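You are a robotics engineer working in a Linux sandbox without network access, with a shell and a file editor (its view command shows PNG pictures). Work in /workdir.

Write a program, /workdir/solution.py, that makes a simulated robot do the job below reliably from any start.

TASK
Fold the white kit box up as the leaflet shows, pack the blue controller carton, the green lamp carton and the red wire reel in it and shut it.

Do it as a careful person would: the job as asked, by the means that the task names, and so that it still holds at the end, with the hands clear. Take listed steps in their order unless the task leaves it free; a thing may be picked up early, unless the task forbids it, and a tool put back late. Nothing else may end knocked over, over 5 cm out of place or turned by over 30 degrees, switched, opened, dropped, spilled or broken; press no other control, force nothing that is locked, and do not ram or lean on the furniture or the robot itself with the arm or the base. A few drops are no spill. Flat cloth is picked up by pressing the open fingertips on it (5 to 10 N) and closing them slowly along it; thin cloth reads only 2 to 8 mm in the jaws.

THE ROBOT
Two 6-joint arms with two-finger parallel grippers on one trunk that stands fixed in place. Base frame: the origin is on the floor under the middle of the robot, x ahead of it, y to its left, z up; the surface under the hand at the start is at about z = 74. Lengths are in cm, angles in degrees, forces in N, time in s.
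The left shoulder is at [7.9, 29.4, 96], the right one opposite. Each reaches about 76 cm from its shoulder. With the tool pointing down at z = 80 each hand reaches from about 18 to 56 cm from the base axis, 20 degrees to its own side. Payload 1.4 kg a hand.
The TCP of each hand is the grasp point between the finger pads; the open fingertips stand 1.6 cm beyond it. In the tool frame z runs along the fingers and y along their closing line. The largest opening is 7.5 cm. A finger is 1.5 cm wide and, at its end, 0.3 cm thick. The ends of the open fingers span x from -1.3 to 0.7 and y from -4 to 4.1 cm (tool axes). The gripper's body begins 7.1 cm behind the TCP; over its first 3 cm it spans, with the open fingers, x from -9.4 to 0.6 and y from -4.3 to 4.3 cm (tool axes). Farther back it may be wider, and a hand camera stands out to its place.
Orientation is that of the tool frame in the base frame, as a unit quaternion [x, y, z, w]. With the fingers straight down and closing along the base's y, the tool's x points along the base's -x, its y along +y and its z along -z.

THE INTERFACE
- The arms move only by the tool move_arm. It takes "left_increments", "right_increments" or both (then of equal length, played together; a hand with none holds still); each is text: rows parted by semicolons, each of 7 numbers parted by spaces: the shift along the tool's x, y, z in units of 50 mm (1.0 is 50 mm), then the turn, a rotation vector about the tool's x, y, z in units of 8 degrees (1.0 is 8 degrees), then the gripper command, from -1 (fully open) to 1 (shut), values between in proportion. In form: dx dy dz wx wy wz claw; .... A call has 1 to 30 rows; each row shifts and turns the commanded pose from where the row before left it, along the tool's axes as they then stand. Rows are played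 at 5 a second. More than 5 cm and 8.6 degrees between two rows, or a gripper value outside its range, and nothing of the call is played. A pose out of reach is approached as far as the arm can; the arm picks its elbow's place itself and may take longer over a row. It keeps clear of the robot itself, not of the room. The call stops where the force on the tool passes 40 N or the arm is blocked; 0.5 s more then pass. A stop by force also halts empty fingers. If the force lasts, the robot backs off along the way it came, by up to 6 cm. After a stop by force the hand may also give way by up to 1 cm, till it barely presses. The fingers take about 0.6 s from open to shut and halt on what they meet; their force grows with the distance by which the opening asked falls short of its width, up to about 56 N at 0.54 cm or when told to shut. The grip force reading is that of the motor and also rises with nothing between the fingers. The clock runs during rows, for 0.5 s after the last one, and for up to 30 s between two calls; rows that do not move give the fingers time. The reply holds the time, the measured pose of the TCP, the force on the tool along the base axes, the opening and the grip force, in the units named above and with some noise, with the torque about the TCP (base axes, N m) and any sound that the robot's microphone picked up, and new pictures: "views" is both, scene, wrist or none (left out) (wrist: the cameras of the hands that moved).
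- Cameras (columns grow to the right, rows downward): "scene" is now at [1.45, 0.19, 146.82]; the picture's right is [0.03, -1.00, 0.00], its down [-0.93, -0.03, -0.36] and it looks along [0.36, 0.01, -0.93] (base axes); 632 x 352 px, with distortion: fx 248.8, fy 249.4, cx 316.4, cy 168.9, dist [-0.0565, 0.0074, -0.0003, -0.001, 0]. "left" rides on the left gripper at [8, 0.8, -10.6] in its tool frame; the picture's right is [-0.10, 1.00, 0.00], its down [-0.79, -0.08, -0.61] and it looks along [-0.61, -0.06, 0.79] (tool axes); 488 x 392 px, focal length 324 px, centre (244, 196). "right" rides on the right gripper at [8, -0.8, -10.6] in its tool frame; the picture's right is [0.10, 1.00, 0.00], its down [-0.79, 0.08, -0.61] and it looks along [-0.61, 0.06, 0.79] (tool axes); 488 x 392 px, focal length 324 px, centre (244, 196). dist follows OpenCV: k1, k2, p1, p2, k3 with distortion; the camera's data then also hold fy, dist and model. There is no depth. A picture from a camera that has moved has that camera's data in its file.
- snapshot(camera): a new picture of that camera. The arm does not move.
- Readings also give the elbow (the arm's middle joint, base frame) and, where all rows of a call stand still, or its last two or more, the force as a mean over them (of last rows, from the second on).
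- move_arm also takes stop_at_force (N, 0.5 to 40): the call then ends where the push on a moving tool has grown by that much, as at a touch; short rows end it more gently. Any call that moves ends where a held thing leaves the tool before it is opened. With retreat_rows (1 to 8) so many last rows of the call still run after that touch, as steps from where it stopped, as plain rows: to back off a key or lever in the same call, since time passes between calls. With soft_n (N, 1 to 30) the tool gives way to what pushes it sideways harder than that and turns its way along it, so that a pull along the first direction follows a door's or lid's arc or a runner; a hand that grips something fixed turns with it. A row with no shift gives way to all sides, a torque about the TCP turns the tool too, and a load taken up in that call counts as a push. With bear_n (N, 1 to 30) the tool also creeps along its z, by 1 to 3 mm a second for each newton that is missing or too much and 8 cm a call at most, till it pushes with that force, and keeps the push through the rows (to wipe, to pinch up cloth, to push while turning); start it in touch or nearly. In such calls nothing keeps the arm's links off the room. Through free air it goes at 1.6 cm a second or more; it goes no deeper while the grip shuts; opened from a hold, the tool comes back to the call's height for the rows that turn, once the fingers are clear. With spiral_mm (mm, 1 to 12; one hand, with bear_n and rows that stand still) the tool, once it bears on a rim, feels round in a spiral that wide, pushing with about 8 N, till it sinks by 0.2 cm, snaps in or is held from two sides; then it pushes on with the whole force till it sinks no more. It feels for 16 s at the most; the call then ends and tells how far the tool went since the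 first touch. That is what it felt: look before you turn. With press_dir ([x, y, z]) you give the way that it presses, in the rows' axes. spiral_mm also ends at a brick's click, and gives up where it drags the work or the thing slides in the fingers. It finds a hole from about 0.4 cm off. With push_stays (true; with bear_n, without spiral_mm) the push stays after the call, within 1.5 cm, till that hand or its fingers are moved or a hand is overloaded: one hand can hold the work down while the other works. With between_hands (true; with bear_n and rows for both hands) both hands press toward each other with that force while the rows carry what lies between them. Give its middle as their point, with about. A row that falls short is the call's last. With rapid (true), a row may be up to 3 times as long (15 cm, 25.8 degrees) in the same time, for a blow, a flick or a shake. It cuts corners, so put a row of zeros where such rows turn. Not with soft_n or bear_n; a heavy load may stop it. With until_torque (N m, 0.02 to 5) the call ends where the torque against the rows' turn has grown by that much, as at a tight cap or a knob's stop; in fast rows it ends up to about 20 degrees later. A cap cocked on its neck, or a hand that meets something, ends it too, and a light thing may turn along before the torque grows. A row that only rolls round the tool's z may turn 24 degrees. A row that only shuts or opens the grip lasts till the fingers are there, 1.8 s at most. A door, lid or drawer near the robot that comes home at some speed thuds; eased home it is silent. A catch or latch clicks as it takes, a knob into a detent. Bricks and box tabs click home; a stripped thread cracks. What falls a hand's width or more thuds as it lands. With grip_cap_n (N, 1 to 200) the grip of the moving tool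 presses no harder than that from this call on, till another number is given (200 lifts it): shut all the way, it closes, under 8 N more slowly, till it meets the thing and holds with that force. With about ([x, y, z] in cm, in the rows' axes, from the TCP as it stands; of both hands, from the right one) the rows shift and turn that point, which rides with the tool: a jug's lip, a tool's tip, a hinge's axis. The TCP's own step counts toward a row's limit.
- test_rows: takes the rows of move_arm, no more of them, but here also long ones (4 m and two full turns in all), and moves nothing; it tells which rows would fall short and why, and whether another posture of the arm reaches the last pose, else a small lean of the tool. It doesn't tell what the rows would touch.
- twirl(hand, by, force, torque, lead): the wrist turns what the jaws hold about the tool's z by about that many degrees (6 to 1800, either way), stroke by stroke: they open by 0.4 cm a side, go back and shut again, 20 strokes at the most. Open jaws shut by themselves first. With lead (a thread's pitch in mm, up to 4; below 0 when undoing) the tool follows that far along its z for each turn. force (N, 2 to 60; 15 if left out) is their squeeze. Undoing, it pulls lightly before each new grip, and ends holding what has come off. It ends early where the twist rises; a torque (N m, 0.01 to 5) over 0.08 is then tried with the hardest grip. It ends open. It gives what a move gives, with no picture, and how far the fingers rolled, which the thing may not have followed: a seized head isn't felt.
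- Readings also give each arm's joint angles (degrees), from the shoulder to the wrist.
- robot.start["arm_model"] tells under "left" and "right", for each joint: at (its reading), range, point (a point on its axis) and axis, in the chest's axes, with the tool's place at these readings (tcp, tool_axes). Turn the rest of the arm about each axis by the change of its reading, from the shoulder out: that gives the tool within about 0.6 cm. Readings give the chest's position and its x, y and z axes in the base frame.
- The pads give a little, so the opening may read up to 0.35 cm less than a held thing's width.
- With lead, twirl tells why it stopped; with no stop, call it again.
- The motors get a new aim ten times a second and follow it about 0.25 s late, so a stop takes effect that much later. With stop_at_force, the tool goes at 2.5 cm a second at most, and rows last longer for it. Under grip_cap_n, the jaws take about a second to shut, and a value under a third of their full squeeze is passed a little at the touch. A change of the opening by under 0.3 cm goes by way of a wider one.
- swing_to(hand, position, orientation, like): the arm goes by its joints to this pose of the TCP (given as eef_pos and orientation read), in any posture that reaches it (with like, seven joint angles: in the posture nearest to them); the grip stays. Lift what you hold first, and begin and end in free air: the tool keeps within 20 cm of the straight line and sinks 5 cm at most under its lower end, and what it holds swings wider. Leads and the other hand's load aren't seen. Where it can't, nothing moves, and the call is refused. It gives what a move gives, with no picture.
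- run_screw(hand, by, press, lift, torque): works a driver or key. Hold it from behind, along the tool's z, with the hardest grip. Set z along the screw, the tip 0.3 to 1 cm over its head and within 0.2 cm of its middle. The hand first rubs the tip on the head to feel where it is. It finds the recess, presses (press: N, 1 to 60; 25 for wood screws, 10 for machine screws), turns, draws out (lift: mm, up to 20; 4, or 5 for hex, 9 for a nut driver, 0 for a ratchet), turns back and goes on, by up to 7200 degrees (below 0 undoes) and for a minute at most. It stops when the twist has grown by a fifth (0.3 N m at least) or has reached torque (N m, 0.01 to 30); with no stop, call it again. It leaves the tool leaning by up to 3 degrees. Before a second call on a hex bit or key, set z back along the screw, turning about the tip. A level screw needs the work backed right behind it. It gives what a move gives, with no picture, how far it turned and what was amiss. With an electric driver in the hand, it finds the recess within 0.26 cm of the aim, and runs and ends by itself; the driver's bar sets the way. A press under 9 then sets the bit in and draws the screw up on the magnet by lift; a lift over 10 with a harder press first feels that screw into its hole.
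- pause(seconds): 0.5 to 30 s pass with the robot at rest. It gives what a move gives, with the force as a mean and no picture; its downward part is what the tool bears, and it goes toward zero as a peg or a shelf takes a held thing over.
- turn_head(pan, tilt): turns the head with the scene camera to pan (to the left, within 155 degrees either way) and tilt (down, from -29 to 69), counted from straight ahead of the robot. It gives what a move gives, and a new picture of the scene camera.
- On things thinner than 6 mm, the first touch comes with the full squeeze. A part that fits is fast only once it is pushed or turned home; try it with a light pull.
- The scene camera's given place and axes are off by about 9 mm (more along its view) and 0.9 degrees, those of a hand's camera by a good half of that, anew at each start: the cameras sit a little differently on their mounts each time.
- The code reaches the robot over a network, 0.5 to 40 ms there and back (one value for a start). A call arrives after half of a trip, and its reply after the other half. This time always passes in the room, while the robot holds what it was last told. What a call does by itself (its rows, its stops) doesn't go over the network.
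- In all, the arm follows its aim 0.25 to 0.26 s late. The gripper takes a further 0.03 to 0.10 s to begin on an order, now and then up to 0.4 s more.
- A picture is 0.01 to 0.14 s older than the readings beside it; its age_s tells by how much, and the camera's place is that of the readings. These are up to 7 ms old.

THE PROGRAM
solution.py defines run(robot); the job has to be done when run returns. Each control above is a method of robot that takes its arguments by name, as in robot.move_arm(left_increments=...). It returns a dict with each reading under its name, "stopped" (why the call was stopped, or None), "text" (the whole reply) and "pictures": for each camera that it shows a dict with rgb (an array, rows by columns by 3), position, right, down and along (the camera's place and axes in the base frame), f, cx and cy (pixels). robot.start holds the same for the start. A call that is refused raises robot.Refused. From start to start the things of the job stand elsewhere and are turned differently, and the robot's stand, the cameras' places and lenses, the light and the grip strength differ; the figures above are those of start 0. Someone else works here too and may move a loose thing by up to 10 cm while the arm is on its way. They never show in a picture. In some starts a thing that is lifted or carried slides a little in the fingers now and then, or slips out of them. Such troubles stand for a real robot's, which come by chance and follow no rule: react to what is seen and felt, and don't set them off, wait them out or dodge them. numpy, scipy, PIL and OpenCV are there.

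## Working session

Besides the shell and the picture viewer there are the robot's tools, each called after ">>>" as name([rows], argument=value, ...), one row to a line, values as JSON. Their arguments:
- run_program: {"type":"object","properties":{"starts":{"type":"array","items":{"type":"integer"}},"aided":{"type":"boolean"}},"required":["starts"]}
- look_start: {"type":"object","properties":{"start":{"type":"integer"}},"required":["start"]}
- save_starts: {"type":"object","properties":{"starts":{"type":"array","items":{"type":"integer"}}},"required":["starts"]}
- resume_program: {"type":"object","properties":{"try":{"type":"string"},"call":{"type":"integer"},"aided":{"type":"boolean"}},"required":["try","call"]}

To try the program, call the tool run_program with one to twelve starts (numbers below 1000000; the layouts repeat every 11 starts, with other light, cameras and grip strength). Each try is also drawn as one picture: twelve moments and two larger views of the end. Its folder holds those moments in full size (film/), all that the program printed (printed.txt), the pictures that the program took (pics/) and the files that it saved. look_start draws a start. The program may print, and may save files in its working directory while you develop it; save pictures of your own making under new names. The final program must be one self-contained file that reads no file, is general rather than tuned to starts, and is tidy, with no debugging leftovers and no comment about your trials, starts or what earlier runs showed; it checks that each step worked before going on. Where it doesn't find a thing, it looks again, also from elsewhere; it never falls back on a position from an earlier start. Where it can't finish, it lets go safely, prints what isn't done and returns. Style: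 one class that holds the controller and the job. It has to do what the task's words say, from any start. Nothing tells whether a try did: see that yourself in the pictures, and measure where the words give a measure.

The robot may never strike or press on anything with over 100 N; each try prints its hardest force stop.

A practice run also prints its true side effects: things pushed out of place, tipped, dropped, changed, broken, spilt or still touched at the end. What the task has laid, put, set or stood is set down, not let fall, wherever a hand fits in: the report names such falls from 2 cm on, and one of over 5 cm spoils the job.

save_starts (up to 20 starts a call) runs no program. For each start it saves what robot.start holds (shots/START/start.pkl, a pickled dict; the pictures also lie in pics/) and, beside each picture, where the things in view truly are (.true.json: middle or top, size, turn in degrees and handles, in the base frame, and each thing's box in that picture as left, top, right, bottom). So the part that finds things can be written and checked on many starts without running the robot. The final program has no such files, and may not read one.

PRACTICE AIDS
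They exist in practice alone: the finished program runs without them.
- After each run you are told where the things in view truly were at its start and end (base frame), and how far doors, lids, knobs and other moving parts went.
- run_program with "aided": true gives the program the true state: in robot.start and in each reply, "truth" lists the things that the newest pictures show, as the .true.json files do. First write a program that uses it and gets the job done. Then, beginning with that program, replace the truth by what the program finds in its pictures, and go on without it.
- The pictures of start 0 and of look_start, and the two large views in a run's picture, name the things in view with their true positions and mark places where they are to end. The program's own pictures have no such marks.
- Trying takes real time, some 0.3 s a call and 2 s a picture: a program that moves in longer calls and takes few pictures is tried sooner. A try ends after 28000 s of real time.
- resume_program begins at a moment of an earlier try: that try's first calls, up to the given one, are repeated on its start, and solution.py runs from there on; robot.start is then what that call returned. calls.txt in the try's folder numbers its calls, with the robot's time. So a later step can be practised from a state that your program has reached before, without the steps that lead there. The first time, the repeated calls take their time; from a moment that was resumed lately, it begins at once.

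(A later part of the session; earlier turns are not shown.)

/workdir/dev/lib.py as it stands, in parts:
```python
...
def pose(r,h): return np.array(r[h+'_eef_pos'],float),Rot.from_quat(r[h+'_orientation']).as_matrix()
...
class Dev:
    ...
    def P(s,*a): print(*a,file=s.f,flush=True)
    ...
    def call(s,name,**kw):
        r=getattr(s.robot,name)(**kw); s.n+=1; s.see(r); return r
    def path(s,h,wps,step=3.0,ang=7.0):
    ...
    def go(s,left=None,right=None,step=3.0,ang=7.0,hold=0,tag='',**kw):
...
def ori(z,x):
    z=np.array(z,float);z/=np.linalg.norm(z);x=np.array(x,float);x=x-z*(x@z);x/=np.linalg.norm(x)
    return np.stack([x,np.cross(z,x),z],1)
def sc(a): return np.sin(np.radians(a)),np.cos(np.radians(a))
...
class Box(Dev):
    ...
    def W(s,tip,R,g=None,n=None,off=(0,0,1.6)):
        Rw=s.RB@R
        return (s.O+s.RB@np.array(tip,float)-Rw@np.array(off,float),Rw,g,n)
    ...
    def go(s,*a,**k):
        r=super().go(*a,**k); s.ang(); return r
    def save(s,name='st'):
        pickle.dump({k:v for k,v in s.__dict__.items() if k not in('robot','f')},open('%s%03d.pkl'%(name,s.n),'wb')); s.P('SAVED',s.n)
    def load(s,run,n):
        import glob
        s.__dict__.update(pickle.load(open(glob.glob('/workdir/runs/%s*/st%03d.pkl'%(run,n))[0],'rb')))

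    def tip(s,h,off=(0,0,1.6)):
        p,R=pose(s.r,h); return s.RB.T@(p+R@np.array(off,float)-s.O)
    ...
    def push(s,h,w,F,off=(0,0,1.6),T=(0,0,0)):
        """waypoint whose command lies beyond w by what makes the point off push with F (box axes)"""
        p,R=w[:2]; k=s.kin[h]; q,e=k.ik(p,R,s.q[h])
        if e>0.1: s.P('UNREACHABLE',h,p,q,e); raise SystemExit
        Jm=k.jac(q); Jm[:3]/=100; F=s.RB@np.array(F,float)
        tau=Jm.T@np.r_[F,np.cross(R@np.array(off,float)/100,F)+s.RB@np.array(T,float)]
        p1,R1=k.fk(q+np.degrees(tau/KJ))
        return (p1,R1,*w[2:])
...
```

>>> resume_program(try="011_start0", call=10, aided=true)

```text
start 0: the program ran to its end; ended at 29 s after 11 calls; force stops 0; side effects: kit box is still touched; kit box left side is still touched; picture: runs/012_start0/film.png
truly, at the start (base frame, cm): white kit box middle [41.4, 5.3, 74.1], turned -72.0 degrees; blue controller carton middle [48.2, 29.4, 74.9], turned 101.0 degrees; white kit box inside top [41.6, 5.4, 74.3], turned -72.0 degrees; green lamp carton middle [53.8, -11.6, 74.9], turned 55.0 degrees; red wire reel middle [38.1, -16.1, 74.9], turned -119.0 degrees; white kit box left side middle [38.0, 16.0, 74.1], turned to -0.0 degrees (shut 90.0, open 0.0); white kit box left front ear middle [29.2, 13.2, 74.1], turned to -0.0 degrees (shut 90.0, open 0.0); white kit box left back ear middle [46.8, 18.8, 74.1], turned to 0.0 degrees (shut 90.0, open 0.0); white kit box front wall middle [32.6, 2.5, 74.1], turned to -0.0 degrees (shut 90.0, open 0.0); white kit box wall top middle [29.9, 1.7, 74.1], turned to -0.0 degrees (shut 90.0, open 0.0); white kit box back wall middle [50.2, 8.1, 74.1], turned to -0.0 degrees (shut 90.0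, open 0.0); white kit box inner wall middle [27.1, 0.8, 74.1], turned to -0.0 degrees (shut 90.0, open 0.0); white kit box left lid wing middle [55.7, 20.4, 74.1], turned to 0.0 degrees (shut 90.0, open 0.0); white kit box lid middle [58.5, 10.7, 74.1], turned to -0.0 degrees (shut 90.0, open 0.0); white kit box right side middle [44.8, -5.4, 74.1], turned to -0.0 degrees (shut 90.0, open 0.0); white kit box right front ear middle [36.0, -8.2, 74.1], turned to -0.0 degrees (shut 90.0, open 0.0)
truly, at the end (base frame, cm): white kit box middle [41.2, 5.6, 74.1], turned -73.0 degrees; white kit box inside top [41.4, 5.7, 74.3], turned -73.0 degrees; green lamp carton middle [53.8, -11.6, 74.9], turned 55.0 degrees; red wire reel middle [38.1, -16.1, 74.9], turned -119.0 degrees; white kit box left side middle [38.1, 15.7, 75.9], turned to 42.0 degrees (shut 90.0, open 0.0); white kit box left front ear middle [29.3, 12.9, 75.9], turned to 0.0 degrees (shut 90.0, open 0.0); white kit box left back ear middle [46.8, 18.4, 75.8], turned to 0.1 degrees (shut 90.0, open 0.0); white kit box front wall middle [32.4, 2.9, 74.2], turned to 0.0 degrees (shut 90.0, open 0.0); white kit box back wall middle [50.0, 8.4, 74.2], turned to 0.1 degrees (shut 90.0, open 0.0); white kit box wall top middle [29.7, 2.0, 74.2], turned to -0.0 degrees (shut 90.0, open 0.0); white kit box inner wall middle [27.0, 1.2, 74.2], turned to -0.0 degrees (shut 90.0, open 0.0); white kit box left lid wing middle [55.6, 20.7, 74.2], turned to 0.1 degrees (shut 90.0, open 0.0); white kit box lid middle [58.3, 11.0, 74.2], turned to -0.1 degrees (shut 90.0, open 0.0); white kit box right side middle [44.6, -5.1, 74.2], turned to -0.0 degrees (shut 90.0, open 0.0); white kit box right front ear middle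 [35.8, -7.8, 74.2], turned to -0.0 degrees (shut 90.0, open 0.0); white kit box right back ear middle [53.3, -2.3, 74.2], turned to 0.0 degrees (shut 90.0, open 0.0)
truly, parts that move: white kit box left side turns from 90 (shut) to 0 (open) degrees: -0 at the start, -0 to 42 on the way, 42 at the end; white kit box left front ear turns from 90 (shut) to 0 (open) degrees: -0 at the start, -0 to -0 on the way, 0 at the end; white kit box left back ear turns from 90 (shut) to 0 (open) degrees: 0 at the start, 0 to 0.1 on the way, 0.1 at the end; white kit box front wall turns from 90 (shut) to 0 (open) degrees: -0 at the start, -0 to -0 on the way, 0 at the end; white kit box wall top turns from 90 (shut) to 0 (open) degrees: -0 at the start, -0 to -0 on the way, -0 at the end; white kit box back wall turns from 90 (shut) to 0 (open) degrees: -0 at the start, -0 to 0.2 on the way, 0.1 at the end; white kit box inner wall turns from 90 (shut) to 0 (open) degrees: -0 at the start, -0 to -0 on the way, -0 at the end; white kit box left lid wing turns from 90 (shut) to 0 (open) degrees: 0 at the start, 0 to 0.1 on the way, 0.1 at the end
```

```bash
cd /workdir; D=$(ls -d runs/* | tail -1); cat $D/log.txt; python3 dev/sheet.py 'pics/0*left.png' 6 0.6 flip
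```

```text
11  l err [ 0.97 -0.43  1.33] rot [-2.1 -3.   0.3] F [-3.3  1.5 27.6] w 6.22
      box [41.2, 5.6, 74.1] -73.0 0 
11 0 roll 2.8 [-8.15 -0.57 -0.08] [-14.36  -0.59  -0.39] [-3.3  1.5 27.6] 6.22 15.9 LS 0.2 [41.2, 5.6, 74.1] 0
12 0 roll 0.8 [-8.08 -0.52  0.03] [-14.3   -0.51  -0.05] [-3.1  0.9 26.7] 6.22 14.8 LS 2.9 [41.2, 5.6, 74.1] 0
13 4 roll -3.2 [-8.12 -0.52  0.02] [-14.33  -0.51   0.37] [-1.6  0.2 27.8] 6.22 14.0 LS 7.8 [41.2, 5.6, 74.1] 0
14 8 roll -7.5 [-8.11 -0.51 -0.  ] [-14.2   -0.5    0.79] [-0.9  0.1 28. ] 6.14 16.3 LS 13.2 [41.2, 5.6, 74.1] 0
15 12 roll -11.3 [-8.09 -0.52  0.07] [-14.07  -0.49   1.26] [-1.9  2.2 27.4] 6.1 14.2 LS 18.2 [41.2, 5.6, 74.1] 0
16 16 roll -15.8 [-8.33 -0.5   0.1 ] [-13.92  -0.46   1.68] [ 0.1  1.5 27.3] 5.81 9.3 LS 23.0 [41.2, 5.6, 74.1] 0
17 20 roll -20.5 [-8.91 -0.47  0.19] [-13.66  -0.38   1.97] [-0.4  0.9 24.2] 5.07 6.2 LS 26.1 [41.2, 5.6, 74.1] 0
18 24 roll -26.0 [-9.11 -0.52  0.18] [-13.4   -0.41   2.26] [-0.2  0.4 25.4] 4.77 14.7 LS 30.1 [41.2, 5.6, 74.1] 0
19 28 roll -30.1 [-9.08 -0.58  0.19] [-13.21  -0.46   2.58] [-2.2  0.6 24.2] 4.77 14.7 LS 34.2 [41.2, 5.6, 74.1] 0
20 32 roll -33.9 [-9.06 -0.57  0.22] [-13.02  -0.45   2.88] [-1.5 -0.5 23.7] 4.77 14.6 LS 38.1 [41.2, 5.6, 74.1] 0
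21 36 roll -37.8 [-9.05 -0.59  0.22] [-12.79  -0.46   3.13] [-1.6 -1.  23.4] 4.74 13.5 LS 42.0 [41.2, 5.6, 74.1] 0
UNREACHABLE left [38.64 13.8  77.  ] [ 31.93  73.11  48.35  88.   114.44  57.2 ] 1.7680450128353398
```

```bash
cd /workdir
cat > solution.py <<'EOF'
import sys; sys.path.insert(0,'/workdir/dev')
from lib import *
def run(robot):
    d=Box(robot); d.load('011',10); W=d.W
    def lean(a): return ori([sc(a)[0],0,-sc(a)[1]],[0,-1,0])
    G=lambda w:1-2*w/7.5
    h='left'
    r=d.go(left=[(*d.cmd[h],1)],hold=3,grip_cap_n=14)
    d.quiet=True
    def rep(a):
        r=d.r; R=d.RB.T@pose(r,h)[1]; w=r['left_width']
        d.P(d.n,a,'roll %.1f'%np.degrees(np.arcsin(R[0,2])),d.tip(h,(0,-w/2,1.6)),d.tip(h,(0,w/2,1.6)),(d.RB.T@r['left_ft_force']).round(1),w,r['left_grasp_force'],'LS',d.T['left side']['now'],d.T['box']['centre'],d.T['box']['tilt']); return w
    w=rep(0); x=d.tip(h,(0,-w/2,1.6))[0]
    def at(a,w,g,F=20,z=0.25):
        off=(0,-w/2,1.6); return d.push(h,W((x,0,z),lean(-a),g,off=off),(0,0,-F),off)
    d.go(left=[at(a,w,1) for a in (0,8,16)],ang=2); w=rep(16)
    d.go(left=[at(a,w,1) for a in (24,32,36)],ang=2); w=rep(36)
    d.save()
    d.go(left=[at(36,6.6,G(6.6),5)],hold=3); rep('open')
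    d.go(left=[at(a,6.6,G(6.6),5) for a in (30,20,10,3)],hold=3,views='wrist'); rep('back')
    d.save()
    for w in (6,5.5,5,4.5,4,3,2,1):
        d.go(left=[at(3,w,G(w),15)],hold=2); rep(w)
    d.go(left=[at(3,0.4,1,15)],hold=2); rep(0)
    d.save()
    d.call('snapshot',camera='left')
EOF
```

```text
(no output)
```

>>> resume_program(try="011_start0", call=10, aided=true)

```text
start 0: the program ran to its end; ended at 40 s after 15 calls; force stops 0; side effects: kit box is still touched; picture: runs/013_start0/film.png
truly, at the start (base frame, cm): white kit box middle [41.4, 5.3, 74.1], turned -72.0 degrees; blue controller carton middle [48.2, 29.4, 74.9], turned 101.0 degrees; white kit box inside top [41.6, 5.4, 74.3], turned -72.0 degrees; green lamp carton middle [53.8, -11.6, 74.9], turned 55.0 degrees; red wire reel middle [38.1, -16.1, 74.9], turned -119.0 degrees; white kit box left side middle [38.0, 16.0, 74.1], turned to -0.0 degrees (shut 90.0, open 0.0); white kit box left front ear middle [29.2, 13.2, 74.1], turned to -0.0 degrees (shut 90.0, open 0.0); white kit box left back ear middle [46.8, 18.8, 74.1], turned to 0.0 degrees (shut 90.0, open 0.0); white kit box front wall middle [32.6, 2.5, 74.1], turned to -0.0 degrees (shut 90.0, open 0.0); white kit box wall top middle [29.9, 1.7, 74.1], turned to -0.0 degrees (shut 90.0, open 0.0); white kit box back wall middle [50.2, 8.1, 74.1], turned to -0.0 degrees (shut 90.0, open 0.0); white kit box inner wall middle [27.1, 0.8, 74.1], turned to -0.0 degrees (shut 90.0, open 0.0); white kit box left lid wing middle [55.7, 20.4, 74.1], turned to 0.0 degrees (shut 90.0, open 0.0); white kit box lid middle [58.5, 10.7, 74.1], turned to -0.0 degrees (shut 90.0, open 0.0); white kit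 box right side middle [44.8, -5.4, 74.1], turned to -0.0 degrees (shut 90.0, open 0.0); white kit box right front ear middle [36.0, -8.2, 74.1], turned to -0.0 degrees (shut 90.0, open 0.0)
truly, at the end (base frame, cm): white kit box middle [41.0, 6.4, 74.1], turned -72.0 degrees; blue controller carton middle [48.2, 29.4, 74.9], turned 101.0 degrees; white kit box inside top [41.1, 6.5, 74.3], turned -72.0 degrees; green lamp carton middle [53.8, -11.6, 74.9], turned 55.0 degrees; red wire reel middle [38.1, -16.1, 74.9], turned -119.0 degrees; white kit box left side middle [37.6, 17.1, 74.4], turned to 5.3 degrees (shut 90.0, open 0.0); white kit box left back ear middle [46.3, 19.9, 74.4], turned to 0.1 degrees (shut 90.0, open 0.0); white kit box left front ear middle [28.8, 14.3, 74.4], turned to -0.0 degrees (shut 90.0, open 0.0); white kit box back wall middle [49.8, 9.2, 74.2], turned to 0.1 degrees (shut 90.0, open 0.0); white kit box front wall middle [32.2, 3.6, 74.2], turned to 0.1 degrees (shut 90.0, open 0.0); white kit box wall top middle [29.4, 2.7, 74.2], turned to -0.0 degrees (shut 90.0, open 0.0); white kit box inner wall middle [26.7, 1.9, 74.2], turned to -0.0 degrees (shut 90.0, open 0.0); white kit box left lid wing middle [55.3, 21.6, 74.2], turned to 0.1 degrees (shut 90.0, open 0.0); white kit box right side middle [44.4, -4.3, 74.2], turned to 0.0 degrees (shut 90.0, open 0.0); white kit box lid middle [58.0, 11.8, 74.2], turned to -0.1 degrees (shut 90.0, open 0.0); white kit box right back ear middle [53.1, -1.5, 74.2], turned to 0.1 degrees (shut 90.0, open 0.0)
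truly, parts that move: white kit box left side turns from 90 (shut) to 0 (open) degrees: -0 at the start, -0 to 22.8 on the way, 5.3 at the end; white kit box left front ear turns from 90 (shut) to 0 (open) degrees: -0 at the start, -0 to -0 on the way, -0 at the end; white kit box left back ear turns from 90 (shut) to 0 (open) degrees: 0 at the start, 0 to 0.1 on the way, 0.1 at the end; white kit box front wall turns from 90 (shut) to 0 (open) degrees: -0 at the start, -0 to 0.1 on the way, 0.1 at the end; white kit box wall top turns from 90 (shut) to 0 (open) degrees: -0 at the start, -0 to -0 on the way, -0 at the end; white kit box back wall turns from 90 (shut) to 0 (open) degrees: -0 at the start, -0 to 0.1 on the way, 0.1 at the end; white kit box inner wall turns from 90 (shut) to 0 (open) degrees: -0 at the start, -0 to -0 on the way, -0 at the end; white kit box left lid wing turns from 90 (shut) to 0 (open) degrees: 0 at the start, 0 to 0.1 on the way, 0.1 at the end
```

```bash
cd /workdir; D=$(ls -d runs/* | tail -1); cat $D/log.txt; python3 dev/sheet.py 'pics/0*left.png' 6 0.6 flip
```

```text
11  l err [ 0.97 -0.43  1.33] rot [-2.1 -3.   0.3] F [-3.3  1.5 27.6] w 6.22
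      box [41.2, 5.6, 74.1] -73.0 0 
11 0 roll 2.8 [-8.15 -0.57 -0.08] [-14.36  -0.59  -0.39] [-3.3  1.5 27.6] 6.22 15.9 LS 0.2 [41.2, 5.6, 74.1] 0
12 16 roll -15.0 [-8.07 -0.53  0.04] [-13.96  -0.5    1.63] [-1.   0.5 28.4] 6.1 8.1 LS 22.8 [41.2, 5.6, 74.1] 0
13 36 roll -32.9 [-8.44 -0.07  0.25] [-10.36  -0.11   1.5 ] [ 5.4 -1.2 22.9] 2.29 0.1 LS 5.3 [41.2, 5.9, 74.1] 0
SAVED 13
14 open roll -36.9 [-8.43 -0.21  0.51] [-13.7   -0.14   4.47] [ 5.   0.7 10.2] 6.59 0.1 LS 5.3 [41.2, 6.0, 74.1] 0
15 back roll -4.0 [-8.52 -0.29  0.34] [-15.13  -0.31   0.81] [-0.4  1.3 10.6] 6.62 0.0 LS 5.3 [41.0, 6.2, 74.1] 0
SAVED 15
16 6 roll -4.0 [-8.6  -0.39  0.15] [-14.55  -0.39   0.56] [-3.   1.6 24.3] 5.96 0.1 LS 5.3 [41.0, 6.3, 74.1] 0
17 5.5 roll -4.0 [-8.66 -0.37  0.14] [-14.15  -0.36   0.53] [-2.5  0.9 24.2] 5.51 0.0 LS 5.3 [41.0, 6.3, 74.1] 0
18 5 roll -4.0 [-8.67 -0.38  0.15] [-13.73  -0.35   0.5 ] [-2.   1.8 24.4] 5.07 0.1 LS 5.3 [41.0, 6.3, 74.1] 0
19 4.5 roll -4.2 [-8.69 -0.39  0.13] [-13.27  -0.37   0.46] [-0.7  1.7 25. ] 4.59 0.0 LS 5.3 [41.0, 6.3, 74.1] 0
20 4 roll -4.6 [-8.66 -0.38  0.14] [-13.04  -0.35   0.49] [-2.4  2.4 27.1] 4.4 0.0 LS 5.3 [41.0, 6.3, 74.1] 0
21 3 roll -4.2 [-8.75 -0.38  0.11] [-11.77  -0.36   0.34] [-0.5  2.6 23.8] 3.03 0.1 LS 5.3 [41.0, 6.3, 74.1] 0
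22 2 roll -4.4 [-8.75 -0.39  0.1 ] [-10.78  -0.37   0.25] [-0.3  2.7 24.2] 2.04 0.1 LS 5.3 [41.0, 6.3, 74.1] 0
23 1 roll -4.4 [-8.68 -0.31  0.13] [-9.71 -0.29  0.21] [-2.8  1.3 23.5] 1.04 0.1 LS 5.3 [41.0, 6.3, 74.1] 0
24 0 roll -3.9 [-8.71 -0.29  0.12] [-8.71 -0.29  0.12] [ 0.3  3.4 24. ] 0.0 22.9 LS 5.3 [41.0, 6.4, 74.1] 0
SAVED 24
```

```bash
cd /workdir; cat dev/lib.py; cat solution.py; ls runs shots
```

```text
import numpy as np, cv2, pickle, os, time
from scipy.spatial.transform import Rotation as Rot
np.set_printoptions(precision=2,suppress=True,linewidth=200)
DOWN=np.diag([-1.,1,-1])
def rot(axis,deg):
    if isinstance(axis,str): axis=np.eye(3)['xyz'.index(axis)]
    a=np.array(axis,float); return Rot.from_rotvec(a/np.linalg.norm(a)*np.radians(deg)).as_matrix()
def rv(R): return np.degrees(Rot.from_matrix(R).as_rotvec())
J=[0,1,3,4,5,6]
class Kin:
    def __init__(s,m,chest=(0,0,96.)):
        s.at=np.array(m['at'])[J]; s.rng=np.array(m['range'])[J]
        s.pt=np.array(m['point'])[J]+chest; s.ax=np.array(m['axis'])[J]; s.ax/=np.linalg.norm(s.ax,axis=1)[:,None]
        s.tcp=np.array(m['tcp'])+chest; s.R0=Rot.from_matrix(np.array(m['tool_axes']).T).as_matrix()
    def fk(s,q,full=False):
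        R=np.eye(3);t=np.zeros(3);P=[];A=[]
        for i in range(6):
            P.append(R@s.pt[i]+t);A.append(R@s.ax[i])
            a=s.ax[i];th=np.radians(q[i]-s.at[i]);K=np.array([[0,-a[2],a[1]],[a[2],0,-a[0]],[-a[1],a[0],0]])
            Ri=np.eye(3)+np.sin(th)*K+(1-np.cos(th))*K@K
            t=t+R@(s.pt[i]-Ri@s.pt[i]);R=R@Ri
        p=R@s.tcp+t;Rt=R@s.R0
        if full: return p,Rt,np.array(P),np.array(A)
        return p,Rt
    def jac(s,q):
        p,R,P,A=s.fk(q,True)
        return np.vstack([np.cross(A,p-P).T,A.T])
    def ik(s,p,R,q=None,n=60,clip=True):
        q=np.array(s.at if q is None else q,float)
        W=np.array([1,1,1,20,20,20.])
        for _ in range(n):
            pc,Rc,P,A=s.fk(q,True)
            e=np.r_[p-pc,Rot.from_matrix(R@Rc.T).as_rotvec()]*W
            if np.linalg.norm(e)<1e-2: break
            Jm=np.vstack([np.cross(A,pc-P).T,A.T])*W[:,None]
            d=np.degrees(np.linalg.solve(Jm.T@Jm+1.0*np.eye(6),Jm.T@e))
            q=q+d*min(1,20/max(abs(d).max(),1e-9))
            if clip: q=np.clip(q,s.rng[:,0],s.rng[:,1])
        return q,np.linalg.norm(e)
def pose(r,h): return np.array(r[h+'_eef_pos'],float),Rot.from_quat(r[h+'_orientation']).as_matrix()
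def joints(r,h): return np.array(r[h+'_joint angles'])[J]
def rows_to(p0,R0,p1,R1,g,step=3.0,ang=7.0,n=None):
    w=Rot.from_matrix(R0.T@R1).as_rotvec()
    if n is None: n=int(max(1,np.ceil(np.linalg.norm(p1-p0)/step),np.ceil(np.degrees(np.linalg.norm(w))/ang)))
    rows=[];R=R0
    for i in range(n):
        d=R.T@(p1-p0)/n/5
        rows.append(' '.join('%.5f'%v for v in [*d,*(np.degrees(w)/n/8),g]))
        R=R@Rot.from_rotvec(w/n).as_matrix()
    return rows
class Dev:
    def __init__(s,robot,state=None):
        s.robot=robot; s.r=robot.start; s.f=open('log.txt','a'); s.n=0
        s.cmd={h:pose(s.r,h) for h in ('left','right')}; s.g={'left':-1,'right':-1}; s.T={}; s.hist=[]
        s.see(s.r)
        s.kin={h:Kin(s.r['arm_model'][h]) for h in s.cmd}; s.q={h:joints(s.r,h) for h in s.cmd}; s.quiet=False
    def P(s,*a): print(*a,file=s.f,flush=True)
    def see(s,r):
        s.r=r
        for t in r.get('truth',[]) or []: s.T[t['name'].replace('white kit box ','').replace('white kit box','box')]=t
        if r.get('pictures'): pickle.dump(r,open('r%03d.pkl'%s.n,'wb'))
    def call(s,name,**kw):
        r=getattr(s.robot,name)(**kw); s.n+=1; s.see(r); return r
    def path(s,h,wps,step=3.0,ang=7.0):
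        rows=[]; p,R=s.cmd[h]
        for w in wps:
            p1=np.array(w[0],float); R1=R if len(w)<2 or w[1] is None else w[1]
            if len(w)>2 and w[2] is not None: s.g[h]=w[2]
            new=rows_to(p,R,p1,R1,s.g[h],step,ang,w[3] if len(w)>3 else None); rows+=new
            wv=Rot.from_matrix(R.T@R1).as_rotvec()
            for t in np.linspace(0,1,min(len(new),6)+1)[1:]:
                q,e=s.kin[h].ik(p+(p1-p)*t,R@Rot.from_rotvec(wv*t).as_matrix(),s.q[h]); s.q[h]=q
                if e>0.1: s.P('UNREACHABLE',h,p1,t,q,e); raise SystemExit
            p,R=p1,R1
        s.cmd[h]=(p,R); return rows
    def go(s,left=None,right=None,step=3.0,ang=7.0,hold=0,tag='',**kw):
        rows={h:s.path(h,w,step,ang) for h,w in (('left',left),('right',right)) if w is not None}
        n=max(map(len,rows.values()))+hold
        for h in rows: rows[h]+=['0 0 0 0 0 0 %f'%s.g[h]]*(n-len(rows[h]))
        views=kw.pop('views',None)
        for i in range(0,n,30):
            a={h+'_increments':';'.join(v[i:i+30]) for h,v in rows.items()}
            if views and i+30>=n: a['views']=views
            r=s.call('move_arm',**a,**kw)
            if r['stopped']: break
        for h in rows:
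            pm,Rm=pose(r,h); pc,Rc=s.cmd[h]
            RB=getattr(s,'RB',np.eye(3))
            if not s.quiet or r['stopped']: s.P(s.n,tag,h[0],'err',RB.T@(pm-pc),'rot',(RB.T@rv(Rm@Rc.T)).round(1),'F',(RB.T@r[h+'_ft_force']).round(1),'w',r[h+'_width'])
            s.hist.append((h,s.q[h].copy(),joints(r,h),r[h+'_ft_force'],r[h+'_torque']))
            if r['stopped'] or 'out of reach' in r['text']: s.cmd[h]=(pm,Rm)
        for l in r['text'].split('\n'):
            if not any(l.startswith(k) for k in ('clock','left_','right_','chest','head pan','left joints','right joints','stops so far')): s.P('   !',l[:200])
        return r
def project(cam,P):
    P=np.asarray(P,float)-cam['position']
    x=P@cam['right'];y=P@cam['down'];z=P@cam['along']
    x=x/z;y=y/z
    if 'dist' in cam:
        k1,k2,p1,p2,k3=cam['dist'];r2=x*x+y*y;k=1+k1*r2+k2*r2*r2+k3*r2**3
        x,y=x*k+2*p1*x*y+p2*(r2+2*x*x),y*k+p1*(r2+2*y*y)+2*p2*x*y
    return np.stack([cam['cx']+cam['f']*x,cam['cy']+cam.get('fy',cam['f'])*y],-1)
def rectify(cam,O,U,V,u0,u1,v0,v1,s,grid=1):
    u=np.arange(u0,u1,1/s);v=np.arange(v1,v0,-1/s)
    P=O+u[None,:,None]*U+v[:,None,None]*V
    m=project(cam,P).astype(np.float32)-0.5
    im=cv2.remap(cam['rgb'][...,::-1],m[...,0],m[...,1],cv2.INTER_CUBIC)
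    if grid:
        o=im.copy()
        for a in range(int(np.ceil(u0)),int(u1)+1,grid):
            cv2.line(o,(int((a-u0)*s),0),(int((a-u0)*s),im.shape[0]),(0,255,0) if a%5 else (0,0,255),1)
            cv2.putText(o,str(a),(int((a-u0)*s),12),0,0.4,(0,0,255))
        for a in range(int(np.ceil(v0)),int(v1)+1,grid):
            cv2.line(o,(0,int((v1-a)*s)),(im.shape[1],int((v1-a)*s)),(0,255,0) if a%5 else (0,0,255),1)
            cv2.putText(o,str(a),(0,int((v1-a)*s)),0,0.4,(0,0,255))
        im=cv2.addWeighted(im,0.6,o,0.4,0)
    return im
def ori(z,x):
    z=np.array(z,float);z/=np.linalg.norm(z);x=np.array(x,float);x=x-z*(x@z);x/=np.linalg.norm(x)
    return np.stack([x,np.cross(z,x),z],1)
def sc(a): return np.sin(np.radians(a)),np.cos(np.radians(a))
SHORT={'left side':'LS','right side':'RS','left front ear':'LF','left back ear':'LB','right front ear':'RF','right back ear':'RB','front wall':'FW','wall top':'WT','inner wall':'IW','back wall':'BW','lid':'LID','left lid wing':'LW','right lid wing':'RW','lid flap':'FL'}
class Box(Dev):
    def frame(s):
        b=s.T['box']; s.O=np.array([*b['centre'][:2],74.]); s.RB=rot('z',b['yaw'])
    def W(s,tip,R,g=None,n=None,off=(0,0,1.6)):
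        Rw=s.RB@R
        return (s.O+s.RB@np.array(tip,float)-Rw@np.array(off,float),Rw,g,n)
    def ang(s):
        cur={t['name'].replace('white kit box ',''):t for t in s.r.get('truth',[])}
        b=s.T['box']
        if not s.quiet: s.P('      box',b['centre'],b['yaw'],b.get('tilt'),' '.join('%s=%d'%(v,round(cur[k]['now'])) for k,v in SHORT.items() if k in cur and abs(cur[k]['now'])>0.6))
    def go(s,*a,**k):
        r=super().go(*a,**k); s.ang(); return r
    def save(s,name='st'):
        pickle.dump({k:v for k,v in s.__dict__.items() if k not in('robot','f')},open('%s%03d.pkl'%(name,s.n),'wb')); s.P('SAVED',s.n)
    def load(s,run,n):
        import glob
        s.__dict__.update(pickle.load(open(glob.glob('/workdir/runs/%s*/st%03d.pkl'%(run,n))[0],'rb')))

    def tip(s,h,off=(0,0,1.6)):
        p,R=pose(s.r,h); return s.RB.T@(p+R@np.array(off,float)-s.O)
    def touch(s,h,xy,R,g,off=(0,0,1.6),z0=1.2):
        """lower in steps till the tip stops following; returns the read height of the contact"""
        q=s.quiet; s.quiet=True
        s.go(**{h:[s.W((*xy,z0+1),R,g,off=off)]}); z=z0; log=[]
        while z>-2:
            r=s.go(**{h:[s.W((*xy,z),R,g,off=off)]})
            zm=s.tip(h,off)[2]; log.append((round(z,2),round(float(zm),2),r[h+'_ft_force'][2]))
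            if r[h+'_ft_force'][2]>5 or zm-z>0.55: break
            z-=0.2
        s.quiet=q; s.P('touch',h,log); return zm
    def push(s,h,w,F,off=(0,0,1.6),T=(0,0,0)):
        """waypoint whose command lies beyond w by what makes the point off push with F (box axes)"""
        p,R=w[:2]; k=s.kin[h]; q,e=k.ik(p,R,s.q[h])
        if e>0.1: s.P('UNREACHABLE',h,p,q,e); raise SystemExit
        Jm=k.jac(q); Jm[:3]/=100; F=s.RB@np.array(F,float)
        tau=Jm.T@np.r_[F,np.cross(R@np.array(off,float)/100,F)+s.RB@np.array(T,float)]
        p1,R1=k.fk(q+np.degrees(tau/KJ))
        return (p1,R1,*w[2:])
KJ=np.array([300,210,210,15,15.5,10.5])
import sys; sys.path.insert(0,'/workdir/dev')
from lib import *
def run(robot):
    d=Box(robot); d.load('011',10); W=d.W
    def lean(a): return ori([sc(a)[0],0,-sc(a)[1]],[0,-1,0])
    G=lambda w:1-2*w/7.5
    h='left'
    r=d.go(left=[(*d.cmd[h],1)],hold=3,grip_cap_n=14)
    d.quiet=True
    def rep(a):
        r=d.r; R=d.RB.T@pose(r,h)[1]; w=r['left_width']
        d.P(d.n,a,'roll %.1f'%np.degrees(np.arcsin(R[0,2])),d.tip(h,(0,-w/2,1.6)),d.tip(h,(0,w/2,1.6)),(d.RB.T@r['left_ft_force']).round(1),w,r['left_grasp_force'],'LS',d.T['left side']['now'],d.T['box']['centre'],d.T['box']['tilt']); return w
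    w=rep(0); x=d.tip(h,(0,-w/2,1.6))[0]
    def at(a,w,g,F=20,z=0.25):
        off=(0,-w/2,1.6); return d.push(h,W((x,0,z),lean(-a),g,off=off),(0,0,-F),off)
    d.go(left=[at(a,w,1) for a in (0,8,16)],ang=2); w=rep(16)
    d.go(left=[at(a,w,1) for a in (24,32,36)],ang=2); w=rep(36)
    d.save()
    d.go(left=[at(36,6.6,G(6.6),5)],hold=3); rep('open')
    d.go(left=[at(a,6.6,G(6.6),5) for a in (30,20,10,3)],hold=3,views='wrist'); rep('back')
    d.save()
    for w in (6,5.5,5,4.5,4,3,2,1):
        d.go(left=[at(3,w,G(w),15)],hold=2); rep(w)
    d.go(left=[at(3,0.4,1,15)],hold=2); rep(0)
    d.save()
    d.call('snapshot',camera='left')
runs:
002_start0
003_start0
004_start0
005_start0
006_start0
007_start0
008_start0
009_start0
010_start0
011_start0
012_start0
013_start0

shots:
0
1
10
2
3
4
5
6
7
8
9
```

View /workdir/start0/pics/000_scene.png

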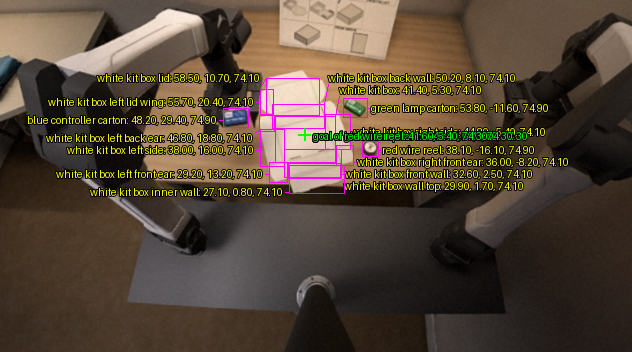

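```bash
cd /workdir; cat dev/sheet.py; ls tmp shots/0 shots/0/pics; python3 -c "
import json
t=json.load(open('shots/0/pics/000_scene.true.json')) if __import__('os').path.exists('shots/0/pics/000_scene.true.json') else None
import glob
f=glob.glob('shots/0/**/*scene*.true.json',recursive=True)[0]
t=json.load(open(f))
for x in (t if isinstance(t,list) else t['things']): print(x)
"
```

```text
import sys,glob,cv2,numpy as np,os
# usage: sheet.py pattern cols scale [flip] ; latest run unless RUN env
run=os.environ.get('RUN') or sorted(glob.glob('/workdir/runs/*'))[-1]
if not run.startswith('/'): run=glob.glob('/workdir/runs/'+run+'*')[0]
fs=[]
for pat in sys.argv[1].split(','): fs+=sorted(glob.glob(run+'/'+pat))
cols=int(sys.argv[2]); sc=float(sys.argv[3]); opt=sys.argv[4:] 
ims=[]
for f in fs:
    im=cv2.imread(f)
    if 'flip' in opt and 'scene' not in f: im=im[::-1,::-1].copy()
    for o in opt:
        if o.startswith('crop=') and ('scene' in f or 'film' in f): a=list(map(int,o[5:].split(','))); im=im[a[1]:a[3],a[0]:a[2]]
        if o.startswith('g='): im=(255*(im/255.)**float(o[2:])).astype(np.uint8)
    s=sc
    if ims and 'scene' in f: s=ims[0].shape[0]/im.shape[0]
    im=cv2.resize(im,None,fx=s,fy=s,interpolation=cv2.INTER_CUBIC)
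    cv2.putText(im,os.path.basename(f)[:-4],(3,14),0,0.5,(0,255,255),1); ims.append(im)
H=max(i.shape[0] for i in ims);W=max(i.shape[1] for i in ims)
out=np.zeros((H*((len(ims)+cols-1)//cols),W*cols,3),np.uint8)
for k,im in enumerate(ims): out[k//cols*H:k//cols*H+im.shape[0],k%cols*W:k%cols*W+im.shape[1]]=im
cv2.imwrite('/workdir/tmp/a.png',out)
shots/0:
pics
start.pkl

shots/0/pics:
000_left.json
000_left.png
000_left.true.json
000_right.json
000_right.png
000_right.true.json
000_scene.json
000_scene.png
000_scene.true.json

tmp:
a.png
b.png
{'name': 'white kit box', 'centre': [41.4, 5.3, 74.1], 'size': [17.3, 13.3, 0.3], 'yaw': -72.0, 'tilt': 0, 'foot_top_z': [74.0, 74.3], 'box': [275, 116, 335, 162]}
{'name': 'blue controller carton', 'centre': [48.2, 29.4, 74.9], 'size': [7.6, 5.2, 1.8], 'yaw': 101.0, 'tilt': 0, 'foot_top_z': [74.0, 75.8], 'box': [223, 108, 248, 127]}
{'name': 'white kit box inside', 'top': [41.6, 5.4, 74.3], 'size': [14.6, 9.6], 'yaw': -72.0}
{'name': 'green lamp carton', 'centre': [53.8, -11.6, 74.9], 'size': [7.0, 3.8, 1.8], 'yaw': 55.0, 'tilt': 0, 'foot_top_z': [74.0, 75.8], 'box': [343, 98, 367, 117]}
{'name': 'red wire reel', 'centre': [38.1, -16.1, 74.9], 'size': [4.8, 4.8, 1.8], 'yaw': -119.0, 'tilt': 0, 'foot_top_z': [74.0, 75.8], 'box': [362, 141, 378, 156]}
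{'name': 'white kit box left side', 'centre': [38.0, 16.0, 74.1], 'moves': 'turns', 'axis': [0.95, 0.3, 0.0], 'pivot': [38.8, 13.6, 74.1], 'now': -0.0, 'shut_open': [90.0, 0.0], 'box': [260, 129, 284, 166]}
{'name': 'white kit box left front ear', 'centre': [29.2, 13.2, 74.1], 'handles': [[27.4, 11.6, 74.1]], 'moves': 'turns', 'axis': [-0.3, 0.95, 0.0], 'pivot': [32.0, 14.2, 74.1], 'now': -0.0, 'shut_open': [90.0, 0.0], 'box': [269, 162, 287, 182]}
{'name': 'white kit box left back ear', 'centre': [46.8, 18.8, 74.1], 'handles': [[49.2, 18.4, 74.1]], 'moves': 'turns', 'axis': [0.3, -0.95, 0.0], 'pivot': [44.0, 18.0, 74.1], 'now': 0.0, 'shut_open': [90.0, 0.0], 'box': [259, 115, 274, 131]}
{'name': 'white kit box front wall', 'centre': [32.6, 2.5, 74.1], 'moves': 'turns', 'axis': [-0.3, 0.95, 0.0], 'pivot': [35.1, 3.3, 74.1], 'now': -0.0, 'shut_open': [90.0, 0.0], 'box': [284, 149, 341, 177]}
{'name': 'white kit box wall top', 'centre': [29.9, 1.7, 74.1], 'moves': 'turns', 'axis': [-0.3, 0.95, 0.0], 'pivot': [30.2, 1.8, 74.1], 'now': -0.0, 'shut_open': [90.0, 0.0], 'box': [288, 163, 340, 178]}
{'name': 'white kit box back wall', 'centre': [50.2, 8.1, 74.1], 'moves': 'turns', 'axis': [0.3, -0.95, 0.0], 'pivot': [47.8, 7.3, 74.1], 'now': -0.0, 'shut_open': [90.0, 0.0], 'box': [272, 104, 324, 128]}
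{'name': 'white kit box inner wall', 'centre': [27.1, 0.8, 74.1], 'handles': [[25.5, 0.3, 74.1]], 'moves': 'turns', 'axis': [-0.3, 0.95, 0.0], 'pivot': [29.5, 1.6, 74.1], 'now': -0.0, 'shut_open': [90.0, 0.0], 'box': [289, 165, 344, 193]}
{'name': 'white kit box left lid wing', 'centre': [55.7, 20.4, 74.1], 'handles': [[56.4, 22.3, 74.1]], 'moves': 'turns', 'axis': [0.95, 0.3, 0.0], 'pivot': [56.0, 18.5, 74.1], 'now': 0.0, 'shut_open': [90.0, 0.0], 'box': [260, 89, 273, 114]}
{'name': 'white kit box lid', 'centre': [58.5, 10.7, 74.1], 'moves': 'turns', 'axis': [0.3, -0.95, 0.0], 'pivot': [52.6, 8.8, 74.1], 'now': -0.0, 'shut_open': [90.0, 0.0], 'box': [266, 78, 319, 115]}
{'name': 'white kit box right side', 'centre': [44.8, -5.4, 74.1], 'moves': 'turns', 'axis': [-0.95, -0.3, 0.0], 'pivot': [44.0, -2.9, 74.1], 'now': -0.0, 'shut_open': [90.0, 0.0], 'box': [325, 114, 350, 149]}
{'name': 'white kit box right front ear', 'centre': [36.0, -8.2, 74.1], 'handles': [[33.7, -8.4, 74.1]], 'moves': 'turns', 'axis': [-0.3, 0.95, 0.0], 'pivot': [38.8, -7.3, 74.1], 'now': -0.0, 'shut_open': [90.0, 0.0], 'box': [336, 145, 353, 165]}
```

```bash
cd /workdir; python3 - <<'E'
import cv2,pickle,numpy as np
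ims=[]
for i in range(11):
    s=pickle.load(open(f'shots/{i}/start.pkl','rb'))
    im=s['pictures']['scene']['rgb'][...,::-1].copy()
    cv2.putText(im,str(i),(5,20),0,0.7,(0,255,255),2); ims.append(im)
ims.append(ims[0]*0)
cv2.imwrite('tmp/a.png',np.vstack([np.hstack(ims[i:i+3]) for i in range(0,12,3)]))
E
RUN=012 ls runs/012_start0 runs/012_start0/*/ | head -80
```

```text
runs/012_start0:
calls.txt
film
film.png
log.txt
pics
printed.txt
r000.pkl
solution.py

runs/012_start0/film/:
00_6s.png
01_6s.png
02_17s.png
03_17s.png
04_17s.png
05_23s.png
06_23s.png
07_28s.png
08_28s.png
09_28s.png
10_29s.png
11_29s.png

runs/012_start0/pics/:
013_left.json
013_left.png
```

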